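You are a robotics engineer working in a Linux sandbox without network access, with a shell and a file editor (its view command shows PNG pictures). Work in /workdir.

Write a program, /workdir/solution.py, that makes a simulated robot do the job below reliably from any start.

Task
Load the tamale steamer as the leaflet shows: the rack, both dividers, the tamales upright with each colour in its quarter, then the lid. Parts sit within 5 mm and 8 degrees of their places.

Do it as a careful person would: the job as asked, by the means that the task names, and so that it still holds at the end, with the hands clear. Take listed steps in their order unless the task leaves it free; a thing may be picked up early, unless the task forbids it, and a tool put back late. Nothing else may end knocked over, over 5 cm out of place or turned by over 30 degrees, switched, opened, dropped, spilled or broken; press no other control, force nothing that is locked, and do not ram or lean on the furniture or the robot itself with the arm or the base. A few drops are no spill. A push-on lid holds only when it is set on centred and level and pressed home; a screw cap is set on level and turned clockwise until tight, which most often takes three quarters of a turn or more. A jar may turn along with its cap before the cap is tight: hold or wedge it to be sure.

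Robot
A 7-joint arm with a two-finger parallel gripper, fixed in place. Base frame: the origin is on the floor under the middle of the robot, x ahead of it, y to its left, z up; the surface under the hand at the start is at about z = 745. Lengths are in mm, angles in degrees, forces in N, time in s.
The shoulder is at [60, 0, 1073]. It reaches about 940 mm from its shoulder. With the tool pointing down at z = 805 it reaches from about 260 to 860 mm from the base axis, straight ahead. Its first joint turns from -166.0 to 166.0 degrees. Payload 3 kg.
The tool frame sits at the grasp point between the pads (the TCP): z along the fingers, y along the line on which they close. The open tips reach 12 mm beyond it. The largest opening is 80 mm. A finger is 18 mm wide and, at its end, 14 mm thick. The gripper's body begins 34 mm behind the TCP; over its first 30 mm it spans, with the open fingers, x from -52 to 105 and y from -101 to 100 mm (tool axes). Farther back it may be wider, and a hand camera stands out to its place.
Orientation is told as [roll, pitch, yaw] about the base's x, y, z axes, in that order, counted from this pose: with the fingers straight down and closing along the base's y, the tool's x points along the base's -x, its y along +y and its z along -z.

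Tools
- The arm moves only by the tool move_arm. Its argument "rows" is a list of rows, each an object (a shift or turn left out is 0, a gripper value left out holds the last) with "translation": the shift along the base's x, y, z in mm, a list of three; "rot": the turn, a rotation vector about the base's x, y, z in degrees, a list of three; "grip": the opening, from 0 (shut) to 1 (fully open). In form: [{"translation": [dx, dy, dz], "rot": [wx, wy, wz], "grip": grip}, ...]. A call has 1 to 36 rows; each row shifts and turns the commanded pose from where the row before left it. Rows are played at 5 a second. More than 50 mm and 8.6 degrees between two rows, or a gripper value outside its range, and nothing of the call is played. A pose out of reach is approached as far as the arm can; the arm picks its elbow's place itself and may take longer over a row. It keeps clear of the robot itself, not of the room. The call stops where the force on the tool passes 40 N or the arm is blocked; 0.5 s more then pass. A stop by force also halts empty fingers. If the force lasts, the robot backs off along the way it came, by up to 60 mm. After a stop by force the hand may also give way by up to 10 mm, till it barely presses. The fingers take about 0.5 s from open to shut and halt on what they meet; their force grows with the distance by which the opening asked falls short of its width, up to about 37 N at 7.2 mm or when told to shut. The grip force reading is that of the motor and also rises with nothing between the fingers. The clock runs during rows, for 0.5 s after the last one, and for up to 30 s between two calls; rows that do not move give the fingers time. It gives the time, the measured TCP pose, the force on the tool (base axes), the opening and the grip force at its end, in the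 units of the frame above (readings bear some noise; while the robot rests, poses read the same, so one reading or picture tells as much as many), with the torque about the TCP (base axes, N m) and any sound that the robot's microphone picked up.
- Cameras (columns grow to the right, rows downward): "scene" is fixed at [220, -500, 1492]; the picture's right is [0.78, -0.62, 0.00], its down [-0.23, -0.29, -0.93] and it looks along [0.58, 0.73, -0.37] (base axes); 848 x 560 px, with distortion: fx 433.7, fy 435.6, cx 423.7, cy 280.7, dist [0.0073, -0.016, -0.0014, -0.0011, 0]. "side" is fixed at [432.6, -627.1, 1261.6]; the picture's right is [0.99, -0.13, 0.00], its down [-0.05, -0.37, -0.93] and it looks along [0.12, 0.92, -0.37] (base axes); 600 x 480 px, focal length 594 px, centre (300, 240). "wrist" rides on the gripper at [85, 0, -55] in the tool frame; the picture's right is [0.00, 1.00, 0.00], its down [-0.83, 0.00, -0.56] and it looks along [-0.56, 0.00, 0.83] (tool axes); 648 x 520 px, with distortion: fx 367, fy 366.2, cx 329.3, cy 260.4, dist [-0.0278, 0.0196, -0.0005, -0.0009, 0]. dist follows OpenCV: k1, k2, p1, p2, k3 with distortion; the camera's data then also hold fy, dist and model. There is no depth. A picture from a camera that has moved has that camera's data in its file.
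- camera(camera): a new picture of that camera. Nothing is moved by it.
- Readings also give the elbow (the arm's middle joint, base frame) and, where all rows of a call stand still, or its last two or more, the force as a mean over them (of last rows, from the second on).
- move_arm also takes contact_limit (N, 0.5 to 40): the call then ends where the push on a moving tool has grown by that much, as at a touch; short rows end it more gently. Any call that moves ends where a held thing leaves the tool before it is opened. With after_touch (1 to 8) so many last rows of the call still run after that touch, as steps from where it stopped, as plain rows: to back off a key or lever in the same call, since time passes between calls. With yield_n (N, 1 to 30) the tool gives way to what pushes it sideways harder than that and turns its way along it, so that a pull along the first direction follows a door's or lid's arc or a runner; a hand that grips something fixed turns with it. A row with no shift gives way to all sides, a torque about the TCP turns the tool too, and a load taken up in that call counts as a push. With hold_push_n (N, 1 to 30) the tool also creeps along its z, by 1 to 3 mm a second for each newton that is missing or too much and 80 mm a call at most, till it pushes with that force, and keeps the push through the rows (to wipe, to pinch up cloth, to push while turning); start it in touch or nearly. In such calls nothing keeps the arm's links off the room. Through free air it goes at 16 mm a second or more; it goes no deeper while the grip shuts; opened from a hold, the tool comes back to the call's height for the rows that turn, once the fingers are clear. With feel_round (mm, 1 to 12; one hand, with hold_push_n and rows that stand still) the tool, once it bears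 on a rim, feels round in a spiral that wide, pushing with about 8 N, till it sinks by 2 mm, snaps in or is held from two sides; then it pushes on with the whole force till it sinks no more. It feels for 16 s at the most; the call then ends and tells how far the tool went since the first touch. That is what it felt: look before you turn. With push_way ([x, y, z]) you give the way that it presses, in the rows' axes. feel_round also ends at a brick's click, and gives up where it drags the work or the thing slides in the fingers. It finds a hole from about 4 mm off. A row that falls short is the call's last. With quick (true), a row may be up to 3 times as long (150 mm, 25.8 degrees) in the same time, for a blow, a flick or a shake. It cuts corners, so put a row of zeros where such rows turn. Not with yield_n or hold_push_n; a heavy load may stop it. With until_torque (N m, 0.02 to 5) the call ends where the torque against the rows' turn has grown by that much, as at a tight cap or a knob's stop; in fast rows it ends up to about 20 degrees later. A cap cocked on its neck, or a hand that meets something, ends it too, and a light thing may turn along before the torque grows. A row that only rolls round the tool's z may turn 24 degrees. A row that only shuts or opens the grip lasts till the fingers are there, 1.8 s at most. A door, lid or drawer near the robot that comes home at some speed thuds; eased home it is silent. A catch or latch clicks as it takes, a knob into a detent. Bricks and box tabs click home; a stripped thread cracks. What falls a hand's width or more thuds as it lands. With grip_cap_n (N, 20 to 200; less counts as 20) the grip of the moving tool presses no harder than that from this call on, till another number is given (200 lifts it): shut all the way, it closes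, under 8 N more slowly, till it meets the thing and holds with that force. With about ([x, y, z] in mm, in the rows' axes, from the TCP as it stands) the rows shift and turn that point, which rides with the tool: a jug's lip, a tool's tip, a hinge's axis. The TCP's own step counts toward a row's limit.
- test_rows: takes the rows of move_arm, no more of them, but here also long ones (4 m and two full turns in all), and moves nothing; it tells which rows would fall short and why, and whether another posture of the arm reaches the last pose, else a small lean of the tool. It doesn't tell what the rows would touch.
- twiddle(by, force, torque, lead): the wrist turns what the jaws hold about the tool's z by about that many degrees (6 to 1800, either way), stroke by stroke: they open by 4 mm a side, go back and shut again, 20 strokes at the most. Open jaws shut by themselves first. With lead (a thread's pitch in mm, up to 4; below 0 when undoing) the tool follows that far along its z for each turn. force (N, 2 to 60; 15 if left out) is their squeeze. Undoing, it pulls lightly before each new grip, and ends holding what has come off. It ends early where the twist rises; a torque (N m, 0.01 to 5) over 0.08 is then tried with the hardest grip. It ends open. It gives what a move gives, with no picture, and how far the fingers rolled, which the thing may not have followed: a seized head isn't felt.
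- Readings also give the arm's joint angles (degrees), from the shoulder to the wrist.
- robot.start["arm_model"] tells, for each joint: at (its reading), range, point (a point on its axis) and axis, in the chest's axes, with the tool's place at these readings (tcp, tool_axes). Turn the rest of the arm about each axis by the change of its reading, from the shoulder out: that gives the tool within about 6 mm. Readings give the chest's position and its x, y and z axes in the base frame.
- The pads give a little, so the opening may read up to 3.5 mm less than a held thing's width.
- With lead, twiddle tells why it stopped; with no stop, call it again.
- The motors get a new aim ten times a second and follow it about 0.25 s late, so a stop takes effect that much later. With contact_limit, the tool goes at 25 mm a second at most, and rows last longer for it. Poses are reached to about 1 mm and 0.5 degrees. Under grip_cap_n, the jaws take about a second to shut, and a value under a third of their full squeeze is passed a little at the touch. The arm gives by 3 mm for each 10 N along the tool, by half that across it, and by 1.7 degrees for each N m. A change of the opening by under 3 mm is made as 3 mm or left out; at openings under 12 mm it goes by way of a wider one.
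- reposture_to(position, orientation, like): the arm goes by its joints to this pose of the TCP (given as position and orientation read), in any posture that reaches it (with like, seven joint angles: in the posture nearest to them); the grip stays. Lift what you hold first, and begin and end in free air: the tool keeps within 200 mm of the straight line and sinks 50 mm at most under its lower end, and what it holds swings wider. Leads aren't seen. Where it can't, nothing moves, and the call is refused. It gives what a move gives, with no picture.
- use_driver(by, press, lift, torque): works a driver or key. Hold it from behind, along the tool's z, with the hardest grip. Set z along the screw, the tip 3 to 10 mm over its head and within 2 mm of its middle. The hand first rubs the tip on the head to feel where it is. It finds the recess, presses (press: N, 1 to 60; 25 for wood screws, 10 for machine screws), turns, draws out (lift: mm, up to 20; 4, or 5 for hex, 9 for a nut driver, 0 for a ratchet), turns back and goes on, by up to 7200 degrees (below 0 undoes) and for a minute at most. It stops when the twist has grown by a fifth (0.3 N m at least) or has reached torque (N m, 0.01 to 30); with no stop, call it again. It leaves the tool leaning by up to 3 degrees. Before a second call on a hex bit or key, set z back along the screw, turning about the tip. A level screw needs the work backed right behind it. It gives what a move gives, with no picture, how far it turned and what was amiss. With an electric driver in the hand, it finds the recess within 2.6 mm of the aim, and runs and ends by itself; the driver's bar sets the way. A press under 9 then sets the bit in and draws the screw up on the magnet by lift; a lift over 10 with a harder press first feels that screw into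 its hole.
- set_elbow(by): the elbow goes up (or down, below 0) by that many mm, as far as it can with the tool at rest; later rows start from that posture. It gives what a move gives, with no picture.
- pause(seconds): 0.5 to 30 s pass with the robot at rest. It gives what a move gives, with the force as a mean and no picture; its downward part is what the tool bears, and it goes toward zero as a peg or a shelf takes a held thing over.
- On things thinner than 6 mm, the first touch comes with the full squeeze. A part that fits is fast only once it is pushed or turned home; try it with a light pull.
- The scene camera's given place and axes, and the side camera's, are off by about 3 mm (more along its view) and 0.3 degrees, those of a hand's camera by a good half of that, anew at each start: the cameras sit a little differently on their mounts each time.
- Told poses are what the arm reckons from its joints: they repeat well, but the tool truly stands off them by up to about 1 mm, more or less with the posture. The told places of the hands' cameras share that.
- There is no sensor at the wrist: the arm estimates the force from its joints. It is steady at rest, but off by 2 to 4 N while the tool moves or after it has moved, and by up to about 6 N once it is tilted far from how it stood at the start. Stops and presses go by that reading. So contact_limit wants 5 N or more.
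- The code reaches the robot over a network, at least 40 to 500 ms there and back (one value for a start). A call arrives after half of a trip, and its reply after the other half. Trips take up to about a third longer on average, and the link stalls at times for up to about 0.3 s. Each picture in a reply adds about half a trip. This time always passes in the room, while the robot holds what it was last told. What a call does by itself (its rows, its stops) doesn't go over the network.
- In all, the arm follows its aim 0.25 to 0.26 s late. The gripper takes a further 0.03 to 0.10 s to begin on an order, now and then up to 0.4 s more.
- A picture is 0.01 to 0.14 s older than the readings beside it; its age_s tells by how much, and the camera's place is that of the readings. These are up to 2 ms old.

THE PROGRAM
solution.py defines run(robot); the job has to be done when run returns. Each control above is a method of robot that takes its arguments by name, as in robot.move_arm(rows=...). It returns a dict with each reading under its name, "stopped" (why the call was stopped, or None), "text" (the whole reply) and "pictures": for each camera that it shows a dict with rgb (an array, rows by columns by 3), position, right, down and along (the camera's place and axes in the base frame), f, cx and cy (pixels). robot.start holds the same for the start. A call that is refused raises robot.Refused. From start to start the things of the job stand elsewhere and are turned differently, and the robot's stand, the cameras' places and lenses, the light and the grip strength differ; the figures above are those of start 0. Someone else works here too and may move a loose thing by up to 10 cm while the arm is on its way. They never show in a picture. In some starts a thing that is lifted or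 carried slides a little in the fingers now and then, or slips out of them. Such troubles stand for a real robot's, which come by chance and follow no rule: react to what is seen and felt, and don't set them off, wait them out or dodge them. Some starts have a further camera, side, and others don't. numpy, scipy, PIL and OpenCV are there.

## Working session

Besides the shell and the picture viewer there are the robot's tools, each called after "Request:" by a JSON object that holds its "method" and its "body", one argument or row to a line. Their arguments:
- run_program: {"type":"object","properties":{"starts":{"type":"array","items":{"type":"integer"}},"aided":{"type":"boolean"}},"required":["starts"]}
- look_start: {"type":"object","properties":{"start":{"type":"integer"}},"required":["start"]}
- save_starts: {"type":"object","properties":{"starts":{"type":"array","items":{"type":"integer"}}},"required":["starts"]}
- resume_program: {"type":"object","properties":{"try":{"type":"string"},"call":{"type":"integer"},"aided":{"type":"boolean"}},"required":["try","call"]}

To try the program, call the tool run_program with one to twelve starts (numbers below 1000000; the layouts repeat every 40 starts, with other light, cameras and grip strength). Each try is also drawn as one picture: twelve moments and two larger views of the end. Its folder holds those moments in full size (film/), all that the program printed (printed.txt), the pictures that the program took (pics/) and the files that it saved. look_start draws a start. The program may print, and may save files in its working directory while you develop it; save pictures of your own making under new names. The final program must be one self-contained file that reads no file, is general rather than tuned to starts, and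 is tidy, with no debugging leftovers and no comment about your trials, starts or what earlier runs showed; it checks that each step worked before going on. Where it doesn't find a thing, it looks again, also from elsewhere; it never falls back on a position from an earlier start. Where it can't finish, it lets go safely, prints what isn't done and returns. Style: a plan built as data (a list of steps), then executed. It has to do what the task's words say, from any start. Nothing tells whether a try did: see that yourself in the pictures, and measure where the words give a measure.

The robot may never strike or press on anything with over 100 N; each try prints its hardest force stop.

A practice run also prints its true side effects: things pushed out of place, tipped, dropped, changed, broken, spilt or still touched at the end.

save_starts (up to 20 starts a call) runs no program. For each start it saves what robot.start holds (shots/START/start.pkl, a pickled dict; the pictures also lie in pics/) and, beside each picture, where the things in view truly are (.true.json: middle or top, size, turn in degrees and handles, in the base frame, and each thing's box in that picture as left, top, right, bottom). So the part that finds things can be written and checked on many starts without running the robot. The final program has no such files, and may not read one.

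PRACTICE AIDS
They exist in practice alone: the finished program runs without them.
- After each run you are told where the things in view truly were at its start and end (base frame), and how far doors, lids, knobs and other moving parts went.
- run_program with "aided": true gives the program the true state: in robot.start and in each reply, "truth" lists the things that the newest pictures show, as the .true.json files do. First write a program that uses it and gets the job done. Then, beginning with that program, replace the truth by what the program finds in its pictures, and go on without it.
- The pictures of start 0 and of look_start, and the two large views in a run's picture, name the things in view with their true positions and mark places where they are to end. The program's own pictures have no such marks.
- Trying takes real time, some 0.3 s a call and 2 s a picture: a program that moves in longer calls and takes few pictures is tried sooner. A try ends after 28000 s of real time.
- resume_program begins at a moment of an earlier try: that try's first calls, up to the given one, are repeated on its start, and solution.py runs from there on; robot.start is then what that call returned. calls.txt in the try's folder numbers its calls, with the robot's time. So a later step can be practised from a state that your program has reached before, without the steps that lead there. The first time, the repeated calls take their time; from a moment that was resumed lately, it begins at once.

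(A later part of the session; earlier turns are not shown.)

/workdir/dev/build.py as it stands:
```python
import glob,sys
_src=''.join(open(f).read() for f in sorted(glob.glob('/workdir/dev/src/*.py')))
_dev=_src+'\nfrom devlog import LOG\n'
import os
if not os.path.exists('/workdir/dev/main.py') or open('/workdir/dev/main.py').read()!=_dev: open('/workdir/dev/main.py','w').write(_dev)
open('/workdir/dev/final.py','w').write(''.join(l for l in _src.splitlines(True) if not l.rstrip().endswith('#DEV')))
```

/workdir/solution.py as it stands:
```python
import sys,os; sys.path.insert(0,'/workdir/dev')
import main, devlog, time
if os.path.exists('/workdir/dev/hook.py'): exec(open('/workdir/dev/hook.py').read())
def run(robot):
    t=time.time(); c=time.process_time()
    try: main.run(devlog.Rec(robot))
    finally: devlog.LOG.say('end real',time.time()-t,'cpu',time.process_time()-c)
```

```bash
cd /workdir/dev && for s in 70 72 73 74 69 79; do echo "=== $s"; awk '/== put the upper/{f=1} /== stand the first green/{f=0} f' ../runs/026_start$s/log.txt | cut -c1-170 | sed 's/ q \[.*\] D/ D/'; done | head -150
```

```text
=== 70
[69] == put the upper divider in
[70] grip upper divider load [0. 0. 0.] 4.26 [20.  0. 81.] D565 bend41 roll0 tw74
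[71]   mv [642.4 169.7 919.8] err [-0.7 -0.3  0.8] 0.21 F [-2.4  0.8  2.6] gap 80.00 D522 bend45 roll0 tw74   
[72] hover upper divider [691.4 193.8 799. ] yaw -89.8 tilt 0.0 | true [ 1.4 -1.2  0. ] dyaw 0.2 tilt 0 moved [ 3.2 -1.   0. ]
[73]   mv [642.3 169.7 920. ] err [-0.1  0.   0.2] 0.00 F [-2.5  0.8  2.6] gap 22.30 D522 bend45 roll0 tw74 {'grip': np.float64(22.0)}  
[74]   mv [691.9 173.8 919.5] err [ 0.4  0.  -0.5] 0.43 F [-1.8  0.9  1.7] gap 22.30 D571 bend50 roll0 tw74   
[75]   mv [691.4 173.7 869.7] err [-0.1 -0.1 -0.3] 0.31 F [-2.1  0.1  2.8] gap 22.30 D566 bend44 roll0 tw75   
[76]   mv [691.6 173.8 834.9] err [ 0.1  0.  -0.1] 0.43 F [-1.6  1.2  2. ] gap 22.30 D568 bend41 roll0 tw74 {'contact_limit': 7.0}  
[77]   mv [691.1 173.9 834.8] err [-0.5  0.1 -0.1] 0.14 F [-2.8  0.8  1.4] gap 1.70 D567 bend41 roll0 tw74 {'grip': 0}  
[78]   mv [691.4 173.7 864.6] err [ 0.3 -0.2 -0.2] 0.00 F [-2.2  0.7 -1.7] gap 1.70 D567 bend44 roll0 tw74   
[80]   mv [ 551.  -108.7  992.5] err [0.6 0.  0.5] 0.25 F [-3.1  0.7 -0.6] gap 1.70 D433 bend48 roll0 tw13   
[81] held upper divider [ 571.1 -108.6  956.6] yaw -180.0 tilt 0.2 | true [-0.9  0.4 -0.4] dyaw 0.0 tilt 0 slid [0. 0. 0.] [-0.  0.  0.]
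[81] pot [ 570.6 -108.4  821.5] yaw -90.1 tilt 0.0 | true [ 1.6 -0.4  0.5] dyaw -0.1 tilt 0 moved [0.1 0.4 0. ] q 0.81
[82]   mv [ 549.8 -108.4  992.5] err [0.6 0.3 0. ] 0.25 F [-2.4 -0.2 -0.3] gap 1.70 D432 bend48 roll0 tw13   
[83]   mv [ 549.2 -108.5  965.1] err [-0.   0.2  0.1] 0.25 F [ 0.3 -0.9  1.3] gap 1.70 D424 bend44 roll0 tw13 {'contact_limit': 7.0}  
[84]   mv [ 551.4 -109.4  950.6] err [-0.1 -0.7  0.1] 0.50 F [-1.6  0.3  2. ] gap 1.70 D425 bend43 roll0 tw12 {'contact_limit': 7.0}  
[85]   mv [ 550.9 -108.2  892.2] err [-0.6  0.5 -1.3] 0.46 F [-1.7  1.5  3.1] gap 1.70 D415 bend34 roll0 tw12 {'contact_limit': 7.0}  
[86]   mv [ 551.1 -108.4  862.9] err [0.7 0.3 6.4] 0.37 F [0.3 1.6 0.8] gap 1.70 D415 bend30 roll0 tw12 {'contact_limit': 7.0} STOP stoppe
[87]   mv [ 551.2 -108.5  862.9] err [ 0.1 -0.1  0. ] 0.45 F [-0.2  1.3  1. ] gap 21.50 D416 bend30 roll0 tw13 {'grip': 22}  
[88]   mv [ 550.2 -108.8  907.4] err [-1.  -0.3 -0.5] 0.00 F [-1.3  0.1  1.8] gap 21.50 D417 bend36 roll0 tw13   
[90]   mv [ 600.7 -113.6 1037.4] err [-0.   1.  -0.6] 0.12 F [-2.2  1.8  1.5] gap 21.50 D614 bend81 roll0 tw-0   
[91]   mv [ 600.6 -114.4 1037.5] err [-0.1 -0.8  0.1] 0.10 F [-1.7 -0.3  2.2] gap 80.00 D614 bend81 roll0 tw-0 {'grip': 80.0}  
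[92] pot [ 570.7 -108.6  821.5] yaw -90.7 tilt 0.0 | true [ 1.7 -0.6  0.5] dyaw -0.7 tilt 0 moved [0.3 0.2 0. ] q 0.66
[92] check upper divider [ 573.2 -109.2  827.5] yaw -179.8 tilt 0.0 | true [ 1.2 -0.2  0.5] dyaw 0.2 tilt 0 inpot [ 0.6  2.5 28.5] 0.8
=== 72
[69] == put the upper divider in
[70] grip upper divider load [0. 0. 0.] 7.97 [20.  0. 81.] D695 bend62 roll0 tw75
[71]   mv [414.8 647.  918.2] err [ 0.  -0.  -0.8] 0.33 F [0.5 1.1 0. ] gap 79.60 D653 bend60 roll0 tw74   
[72] hover upper divider [429.6 695.  799. ] yaw -45.0 tilt 0.0 | true [ 0.6 -0.   0. ] dyaw 0.0 tilt 0 moved [ 0.9 -1.6  0. ]
[73]   mv [414.8 647.  918.3] err [0.  0.  0.1] 0.00 F [ 0.4  1.1 -0.1] gap 21.80 D653 bend60 roll0 tw74 {'grip': np.float64(22.0)}  
[74]   mv [443.6 680.5 918.6] err [-0.2 -0.3  0.3] 0.27 F [ 0.6 -0.1 -0.5] gap 21.80 D695 bend69 roll0 tw74   
[75]   mv [443.3 680.8 870.5] err [-0.5 -0.   0.5] 0.25 F [ 1.6  1.  -0.3] gap 21.80 D693 bend64 roll0 tw74   
[76]   mv [444.3 680.5 834.8] err [ 0.5 -0.3 -0.2] 0.32 F [0.6 0.3 0.1] gap 21.80 D694 bend61 roll0 tw74 {'contact_limit': 7.0}  
[77]   mv [444.3 680.6 834.9] err [0.  0.1 0.1] 0.00 F [0.7 0.5 0.2] gap 1.60 D694 bend61 roll0 tw74 {'grip': 0}  
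[78]   mv [444.1 680.6 865.1] err [-0.2  0.   0.2] 0.00 F [ 0.2 -0.9 -2.8] gap 1.60 D693 bend63 roll0 tw74   
[80]   mv [564.2 357.5 992.2] err [-0.4  0.6  0.2] 0.30 F [ 0.1  0.7 -1.5] gap 1.60 D545 bend55 roll0 tw10   
[81] held upper divider [578.2 371.8 956.2] yaw -134.9 tilt 0.3 | true [-0.8 -0.2  0.2] dyaw 0.1 tilt 0 slid [-0. -0.  0.] [ 0.  0. -0.]
[81] pot [577.6 371.9 821.5] yaw -44.9 tilt 0.0 | true [-0.4  1.9  0.5] dyaw 0.1 tilt 0 moved [-1.   0.9  0. ] q 0.51
[82]   mv [564.  356.2 992.4] err [ 0.8 -0.3  0.2] 0.32 F [ 1.2  0.6 -1.7] gap 1.60 D544 bend55 roll0 tw10   
[83]   mv [563.4 355.7 964.9] err [ 0.2 -0.8 -0.1] 0.52 F [ 1.2 -0.5 -1.2] gap 1.60 D538 bend51 roll0 tw9 {'contact_limit': 7.0}  
[84]   mv [564.8 357.5 949.6] err [-0.1 -0.7 -0.9] 0.22 F [-0.8 -1.2  0.1] gap 1.60 D536 bend49 roll0 tw10 {'contact_limit': 7.0}  
[85]   mv [564.4 358.9 893.5] err [-0.5  0.7 -0. ] 0.32 F [ 1.1 -0.9 -1.4] gap 1.60 D532 bend43 roll0 tw10 {'contact_limit': 7.0}  
[86]   mv [564.5 356.8 862.7] err [-0.1 -0.1  6.2] 0.36 F [0.  0.5 1. ] gap 1.60 D531 bend40 roll0 tw10 {'contact_limit': 7.0} STOP stoppe
[87]   mv [564.4 356.8 862.6] err [-0.1  0.  -0.1] 0.10 F [0.2 0.7 0.5] gap 21.60 D530 bend40 roll0 tw10 {'grip': 22}  
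[88]   mv [564.3 357.1 908.1] err [-0.1  0.3  0.5] 0.00 F [-0.3 -0.8 -1.8] gap 21.60 D532 bend45 roll0 tw10   
[90]   mv [ 553.1  354.3 1031.1] err [ 0.8  0.9 -6.5] 10.94 F [ 0.   0.2 -1.5] gap 21.60 D440 bend16 roll1 tw170   
[91]   mv [ 552.5  354.6 1037.4] err [ 0.2  1.2 -0.2] 0.48 F [ 0.6  0.8 -1.5] gap 21.60 D435 bend14 roll1 tw181   
[92]   mv [ 552.5  354.6 1037.4] err [0. 0. 0.] 0.00 F [ 0.7  0.8 -1.6] gap 80.00 D435 bend14 roll1 tw181 {'grip': 80.0}  
[93] pot [578.4 371.1 821.5] yaw -44.9 tilt 0.0 | true [0.4 1.1 0.5] dyaw 0.1 tilt 0 moved [-0.3  0.1  0. ] q 0.53
[93] check upper divider [577.5 371.2 827.5] yaw -134.9 tilt 0.0 | true [-1.5 -0.8  0.5] dyaw 0.1 tilt 0 inpot [-0.7 -0.5 28.5] 0.0
=== 73
[72] == put the upper divider in
[73] grip upper divider load [0. 0. 0.] 4.25 [20.  0. 81.] D644 bend51 roll0 tw72
[74]   mv [370.5 611.5 919.1] err [-0.9 -0.6  0.1] 0.30 F [-0.3 -1.4 -2.6] gap 80.00 D601 bend53 roll0 tw72   
[75] hover upper divider [387.2 660.  799. ] yaw -45.4 tilt 0.0 | true [ 2.2 -1.   0. ] dyaw -0.4 tilt 0 moved [ 1.4 -1.5  0. ]
[76]   mv [370.5 611.5 919.2] err [0.  0.  0.1] 0.00 F [-1.1  0.1 -3.1] gap 21.90 D601 bend53 roll0 tw72 {'grip': np.float64(22.0)}  
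[77]   mv [401.5 646.2 918.5] err [ 0.2  0.4 -0.7] 0.39 F [-2.1 -0.1 -2. ] gap 21.90 D644 bend58 roll0 tw73   
[78]   mv [401.  645.4 869.7] err [-0.3 -0.4 -0.3] 0.37 F [-0.5  0.2 -2.6] gap 21.90 D641 bend54 roll0 tw72   
[79]   mv [400.8 646.1 834.5] err [-0.5  0.3 -0.5] 0.33 F [ 0.2 -0.1 -2.9] gap 21.90 D643 bend51 roll0 tw72 {'contact_limit': 7.0}  
[80]   mv [401.  646.4 835.3] err [0.2 0.3 0.8] 0.32 F [ 0.5  0.5 -2.3] gap 1.70 D644 bend51 roll0 tw73 {'grip': 0}  
[81]   mv [400.5 645.8 864.9] err [-0.5 -0.6 -0.4] 0.22 F [-1.1  0.3 -1.6] gap 1.70 D643 bend54 roll0 tw72   
[83]   mv [521.  323.2 991.5] err [ 0.7  0.3 -0.5] 0.45 F [-0.6  0.7 -3.5] gap 1.70 D492 bend52 roll0 tw10   
[84] held upper divider [535.  337.2 955.4] yaw -134.8 tilt 0.4 | true [-1.  -0.8  0.4] dyaw 0.2 tilt 1 slid [-0. -0.  0.] [ 0. -0. -0.]
[84] pot [533.9 337.5 821.5] yaw -45.1 tilt 0.0 | true [-0.1  1.5  0.5] dyaw -0.1 tilt 0 moved [-0.6  0.5  0. ] q 0.41
[85]   mv [518.6 323.3 992. ] err [-0.1  0.4  0.5] 0.45 F [-0.1 -0.2 -3.5] gap 1.70 D491 bend52 roll0 tw10   
[86]   mv [519.2 322.1 965.1] err [ 0.5 -0.8  0.1] 0.31 F [-2.1 -0.5 -3.9] gap 1.70 D483 bend47 roll0 tw10 {'contact_limit': 7.0}  
[87]   mv [519.8 324.  950. ] err [-0.1 -0.1 -0.5] 0.37 F [-0.2  0.4 -1.4] gap 1.70 D481 bend45 roll0 tw10 {'contact_limit': 7.0}  
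[88]   mv [519.6 324.2 893.5] err [-0.3  0.1 -0. ] 0.22 F [-1.2 -1.2 -2.8] gap 1.70 D476 bend38 roll0 tw10 {'contact_limit': 7.0}  
[89]   mv [520.7 323.1 863.4] err [0.4 0.2 6.9] 0.44 F [-0.6 -0.8 -1.3] gap 1.70 D473 bend34 roll0 tw10 {'contact_limit': 7.0} STOP stoppe
[90]   mv [519.8 322.6 863.4] err [-0.9 -0.5  0. ] 0.51 F [ 0.7  0.4 -2.6] gap 21.90 D474 bend35 roll0 tw10 {'grip': 22}  
[91]   mv [520.1 323.  908. ] err [ 0.3  0.4 -0.4] 0.10 F [-0.7 -1.2 -0.7] gap 21.90 D476 bend40 roll0 tw10   
[93]   mv [ 560.   354.9 1038.1] err [ 0.1 -0.  -0.1] 0.20 F [-2.   1.8 -0.3] gap 21.90 D671 bend74 roll0 tw-0   
[94]   mv [ 560.   354.8 1038. ] err [ 0.  -0.1 -0.1] 0.00 F [-2.1  1.8 -0.3] gap 79.60 D671 bend74 roll0 tw-0 {'grip': 80.0}  
[95] pot [534.6 337.  821.5] yaw -45.1 tilt 0.0 | true [0.6 1.  0.5] dyaw -0.1 tilt 0 moved [ 0.1 -0.1  0. ] q 0.39
[95] check upper divider [534.4 338.8 827.5] yaw -135.1 tilt 0.0 | true [-1.6 -0.2  0.5] dyaw -0.1 tilt 0 inpot [-1.4  1.1 28.5] -0.0
=== 74
[69] == put the upper divider in
[70] grip upper divider load [0. 0. 0.] 7.17 [20.  0. 81.] D693 bend61 roll0 tw74
[71]   mv [409.5 646.5 918.9] err [-0.2 -0.2 -0.1] 0.25 F [-0.4 -0.8  1.8] gap 79.80 D649 bend59 roll0 tw73   
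[72] hover upper divider [422.7 695.2 799. ] yaw -45.1 tilt 0.0 | true [ 1.7 -1.8  0. ] dyaw -0.1 tilt 0 moved [-1.5 -0.9  0. ]
[73]   mv [409.4 646.7 919.2] err [-0.1  0.2  0.3] 0.41 F [-0.1 -0.8  1.6] gap 21.90 D649 bend59 roll0 tw73 {'grip': np.float64(22.0)}  
[74]   mv [437.2 680.4 919.6] err [ 0.3 -0.7  0.4] 0.28 F [-0.6 -1.4  1.1] gap 21.90 D692 bend68 roll0 tw74   
[75]   mv [437.3 680.9 870.2] err [ 0.4 -0.2  0.2] 0.26 F [ 1.2 -0.1  1.5] gap 21.90 D690 bend63 roll0 tw74   
[76]   mv [437.2 680.8 834.2] err [ 0.3 -0.3 -0.8] 0.36 F [ 0.3 -0.4  0.4] gap 21.90 D692 bend61 roll0 tw74 {'contact_limit': 7.0}  
[77]   mv [437.1 680.8 834.3] err [-0.1  0.   0.1] 0.14 F [ 0.3 -0.2  0.3] gap 1.80 D691 bend61 roll0 tw74 {'grip': 0}  
[78]   mv [436.3 681.2 865.1] err [-0.8  0.4  0.8] 0.10 F [ 0.6 -0.2 -2.8] gap 1.80 D691 bend63 roll0 tw74   
[80]   mv [555.9 356.7 992.1] err [-0.3 -0.1  0.1] 0.36 F [-0.1  0.5 -0.3] gap 1.80 D537 bend54 roll0 tw9   
[81] held upper divider [570.  371.  956.2] yaw -135.2 tilt 0.4 | true [-2.  -2.  -0.8] dyaw -0.2 tilt 1 slid [0. 0. 0.] [-0.  0. -0.]
[81] pot [570.6 371.3 821.5] yaw -45.2 tilt 0.0 | true [1.6 0.3 0.5] dyaw -0.2 tilt 0 moved [0.3 0.4 0. ] q 0.66
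[82]   mv [555.1 356.4 992.5] err [-0.3  0.5  0.4] 0.37 F [ 0.3  0.4 -0.2] gap 1.80 D537 bend54 roll0 tw9   
[83]   mv [555.7 355.6 965.4] err [ 0.3 -0.3  0.4] 0.25 F [0.3 0.2 0.4] gap 1.80 D532 bend51 roll0 tw9 {'contact_limit': 7.0}  
[84]   mv [556.9 358.2 950.6] err [-0.1  0.6  0.1] 0.30 F [-0.3  0.2 -0.4] gap 1.80 D532 bend50 roll0 tw9 {'contact_limit': 7.0}  
[85]   mv [556.9 357.  892.8] err [-0.1 -0.6 -0.7] 0.44 F [ 1.1 -1.2  0.6] gap 1.80 D525 bend42 roll0 tw10 {'contact_limit': 7.0}  
[86]   mv [556.1 357.3 862.6] err [-0.1  0.5  6.1] 0.14 F [ 0.4 -0.5  1.2] gap 1.80 D524 bend39 roll0 tw9 {'contact_limit': 7.0} STOP stop
[87]   mv [556.1 357.2 862.5] err [ 0.  -0.1 -0.1] 0.00 F [ 0.6 -0.6  0.5] gap 21.60 D524 bend39 roll0 tw9 {'grip': 22}  
[88]   mv [556.  356.9 907.1] err [-0.1 -0.3 -0.4] 0.00 F [ 0.3 -0.4 -1.8] gap 21.60 D525 bend44 roll0 tw9   
[90]   mv [ 575.1  400.4 1037.8] err [-0.  -0.7 -0.6] 0.27 F [-1.3 -0.4  1. ] gap 21.60 D678 bend76 roll10 tw37   
[91]   mv [ 575.2  400.2 1038.4] err [ 0.1 -0.2  0.6] 0.14 F [-0.9 -0.9  1.3] gap 79.50 D678 bend76 roll10 tw37 {'grip': 80.0}  
[92] pot [570.8 371.  821.5] yaw -45.2 tilt 0.0 | true [1.8 0.  0.5] dyaw -0.2 tilt 0 moved [0.4 0.1 0. ] q 0.67
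[92] check upper divider [572.2 372.2 827.5] yaw -135.4 tilt 0.0 | true [ 0.2 -0.8  0.5] dyaw -0.4 tilt 0 inpot [ 0.2  1.8 28.5] -0.2
=== 69
[90] == put the upper divider in
[91] grip upper divider load [0. 0. 0.] 4.23 [20.  0. 81.] D675 bend57 roll0 tw67
[92]   mv [302.1 678.3 919.2] err [-0.1  0.6  0.2] 0.22 F [ 1.4 -0.6  0.5] gap 80.00 D634 bend57 roll0 tw66   
[93] hover upper divider [315.7 727.9 799. ] yaw -44.0 tilt 0.0 | true [-0.3 -1.1  0. ] dyaw 0.0 tilt 0 moved [0.4 0.5 0. ]
[94]   mv [302.1 678.2 919.3] err [ 0.  -0.1  0.1] 0.00 F [ 1.1 -0.6  0.5] gap 21.40 D634 bend57 roll0 tw66 {'grip': np.float64(22.0)}  
[95]   mv [329.7 713.9 918.8] err [-0.4 -0.1 -0.5] 0.40 F [ 1.1 -1.7  1.6] gap 21.40 D678 bend65 roll0 tw66   
[96]   mv [330.2 714.2 870.2] err [0.1 0.2 0.2] 0.35 F [ 0.2  0.2 -1.6] gap 21.40 D676 bend60 roll0 tw66   
[97]   mv [330.3 714.3 835.6] err [0.2 0.3 0.6] 0.29 F [0.7 1.6 0.4] gap 21.40 D676 bend57 roll0 tw67 {'contact_limit': 7.0}  
[98]   mv [330.3 714.2 835.4] err [ 0.  -0.1 -0.2] 0.14 F [0.9 1.7 0.2] gap 1.90 D676 bend57 roll0 tw67 {'grip': 0}  
[99]   mv [330.8 713.6 864.8] err [ 0.5 -0.6 -0.6] 0.14 F [ 1.   0.1 -2.9] gap 1.90 D675 bend60 roll0 tw67   
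[101]   mv [436.3 317.8 992. ] err [-0.1 -0.9  0. ] 0.57 F [ 0.2  1.  -0.3] gap 1.90 D422 bend48 roll0 tw6   
[102] held upper divider [450.3 332.5 956.2] yaw -133.6 tilt 0.5 | true [ 0.3 -0.5  0.2] dyaw 0.4 tilt 1 slid [0. 0. 0.] [-0.  0. -0.]
[102] pot [449.6 333.7 821.5] yaw -43.9 tilt 0.0 | true [-1.4 -0.3  0.5] dyaw 0.1 tilt 0 moved [-0.6  0.6  0. ] q 0.77
[103]   mv [435.  317.9 992.2] err [-0.4 -0.   0.2] 0.46 F [-0.6 -0.2 -1.3] gap 1.90 D421 bend48 roll0 tw6   
[104]   mv [435.5 318.4 964.8] err [ 0.1  0.5 -0.2] 0.46 F [-0.9 -1.2 -0.2] gap 1.90 D418 bend45 roll0 tw6 {'contact_limit': 7.0}  
[105]   mv [436.3 319.1 950.6] err [-0.3 -0.1  0.1] 0.35 F [ 0.3 -0.1 -2.2] gap 1.90 D413 bend42 roll0 tw6 {'contact_limit': 7.0}  
[106]   mv [436.9 319.2 893. ] err [ 0.3  0.  -0.5] 0.36 F [ 0.5 -0.6  0.5] gap 1.90 D406 bend33 roll0 tw6 {'contact_limit': 7.0}  
[107]   mv [436.5 318.7 863.4] err [0.1 0.  6.9] 0.15 F [0.4 0.7 2.1] gap 1.90 D405 bend29 roll0 tw6 {'contact_limit': 7.0} STOP stopped i
[108]   mv [436.4 318.6 863.3] err [-0.1 -0.1 -0.1] 0.10 F [0.6 0.7 1.2] gap 21.80 D405 bend29 roll0 tw6 {'grip': 22}  
[109]   mv [436.  318.7 907.7] err [-0.4  0.1 -0.6] 0.00 F [-0.5  0.6 -3.1] gap 21.80 D407 bend36 roll0 tw6   
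[111]   mv [ 474.5  354.5 1037.1] err [-0.6 -0.2  0. ] 0.38 F [1.1 2.3 1.1] gap 21.80 D608 bend82 roll0 tw-0   
[112]   mv [ 475.2  354.6 1036.9] err [ 0.7  0.1 -0.2] 0.10 F [ 0.9  1.3 -1.4] gap 80.00 D609 bend82 roll0 tw-0 {'grip': 80.0}  
[113] pot [450.1 333.2 821.5] yaw -44.0 tilt 0.0 | true [-0.9 -0.8  0.5] dyaw 0.0 tilt 0 moved [-0.1  0.2  0. ] q 0.72
[113] check upper divider [450.1 334.2 827.5] yaw -133.9 tilt 0.0 | true [0.1 1.2 0.5] dyaw 0.1 tilt 0 inpot [-0.7  0.7 28.5] 0.1
=== 79
[69] == put the upper divider in
[70] grip upper divider load [0. 0. 0.] 4.31 [20.  0. 81.] D600 bend45 roll0 tw81
[71]   mv [693.  110.1 918.9] err [ 0.4  0.1 -0.1] 0.25 F [-1.1 -0.5  0.6] gap 80.00 D557 bend48 roll0 tw81   
[72] hover upper divider [741.1 135.  799. ] yaw -89.3 tilt 0.0 | true [-0.9 -1.   0. ] dyaw -0.3 tilt 0 moved [ 3.9 -0.7  0. ]
[73]   mv [692.8 110.1 918.8] err [-0.2  0.  -0.1] 0.00 F [-1.1 -0.4  0.6] gap 21.70 D557 bend48 roll0 tw81 {'grip': np.float64(22.0)}  
[74]   mv [741.2 115.  918.7] err [-0.1 -0.  -0.1] 0.15 F [ 0.3 -1.1 -0.9] gap 21.70 D606 bend54 roll0 tw81   
[75]   mv [741.5 114.5 870.2] err [ 0.2 -0.5  0.2] 0.12 F [-1.1  0.3 -0.5] gap 21.70 D603 bend49 roll0 tw81   
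[76]   mv [741.4 115.7 835.1] err [0.1 0.7 0.1] 0.12 F [-0.4 -1.   0.1] gap 21.70 D604 bend45 roll0 tw81 {'contact_limit': 7.0}  
[77]   mv [741.4 115.6 835.1] err [ 0.  -0.1  0. ] 0.00 F [-0.3 -0.7 -0.2] gap 1.80 D604 bend45 roll0 tw81 {'grip': 0}  
[78]   mv [742.1 115.5 866.1] err [ 0.7 -0.1  1. ] 0.10 F [ 0.4  1.7 -3.2] gap 1.80 D604 bend48 roll0 tw81   
[80]   mv [ 537.3 -199.2  991.4] err [ 0.   0.4 -0.6] 0.59 F [-1.   1.  -0.9] gap 1.80 D447 bend49 roll0 tw41   
[81] held upper divider [ 556.3 -192.8  955.4] yaw -161.3 tilt 0.1 | true [0.3 0.2 0.4] dyaw -0.3 tilt 0 slid [-0. -0.  0.] [-0.  0.  0.]
[81] pot [ 556.1 -192.6  821.5] yaw -71.9 tilt 0.0 | true [-0.9  0.4  0.5] dyaw 0.1 tilt 0 moved [-0.2  0.8  0. ] q 0.78
[82]   mv [ 536.2 -199.8  991. ] err [ 0.   0.3 -0.4] 0.08 F [-1.4 -0.5 -1.3] gap 1.80 D446 bend49 roll0 tw41   
[83]   mv [ 536.1 -200.4  965.4] err [-0.1 -0.3  0.4] 0.08 F [ 0.3 -1.4 -2. ] gap 1.80 D440 bend45 roll0 tw41 {'contact_limit': 7.0}  
[84]   mv [ 535.9 -200.2  950.8] err [-0.4 -0.2  0.3] 0.08 F [-1.9 -1.7 -0.8] gap 1.80 D437 bend43 roll0 tw41 {'contact_limit': 7.0}  
[85]   mv [ 536.3 -200.2  893. ] err [ 0.  -0.2 -0.5] 0.10 F [-0.2  0.6 -1.9] gap 1.80 D429 bend35 roll0 tw41 {'contact_limit': 7.0}  
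[86]   mv [ 537.2 -199.2  863. ] err [-0.1  0.4  6.5] 0.13 F [-1.3 -0.4 -0.9] gap 1.80 D429 bend31 roll0 tw41 {'contact_limit': 7.0} STOP 
[87]   mv [ 537.3 -199.2  863. ] err [0.1 0.  0. ] 0.00 F [-1.  -0.5 -1.3] gap 21.80 D429 bend31 roll0 tw41 {'grip': 22}  
[88]   mv [ 536.5 -198.9  907.8] err [-0.8  0.3 -0.2] 0.00 F [ 0.   0.6 -1.6] gap 21.80 D430 bend37 roll0 tw41   
[90]   mv [ 586.6 -204.5 1037.8] err [-0.2  0.7  0.3] 0.56 F [-1.9 -1.6 -0.4] gap 21.80 D625 bend80 roll0 tw-1   
[91]   mv [ 586.6 -204.5 1037.8] err [0. 0. 0.] 0.10 F [-2.  -1.5 -0.4] gap 80.00 D625 bend80 roll0 tw-1 {'grip': 80.0}  
[92] pot [ 556.5 -193.5  821.5] yaw -71.9 tilt 0.0 | true [-0.5 -0.5  0.5] dyaw 0.1 tilt 0 moved [ 0.2 -0.1  0. ] q 0.74
```

```bash
cd /workdir/dev && python3 build.py && cp final.py ../solution.py && grep -n "LOG\|#DEV" ../solution.py; python3 -m pyflakes ../solution.py 2>&1 | head; wc -l ../solution.py; cd .. && python3 -c "import solution; print(len(solution.PLAN))"; cp -r dev/src dev/src_ctx7
```

```text
python3.13: No module named pyflakes
1764 ../solution.py
17
```

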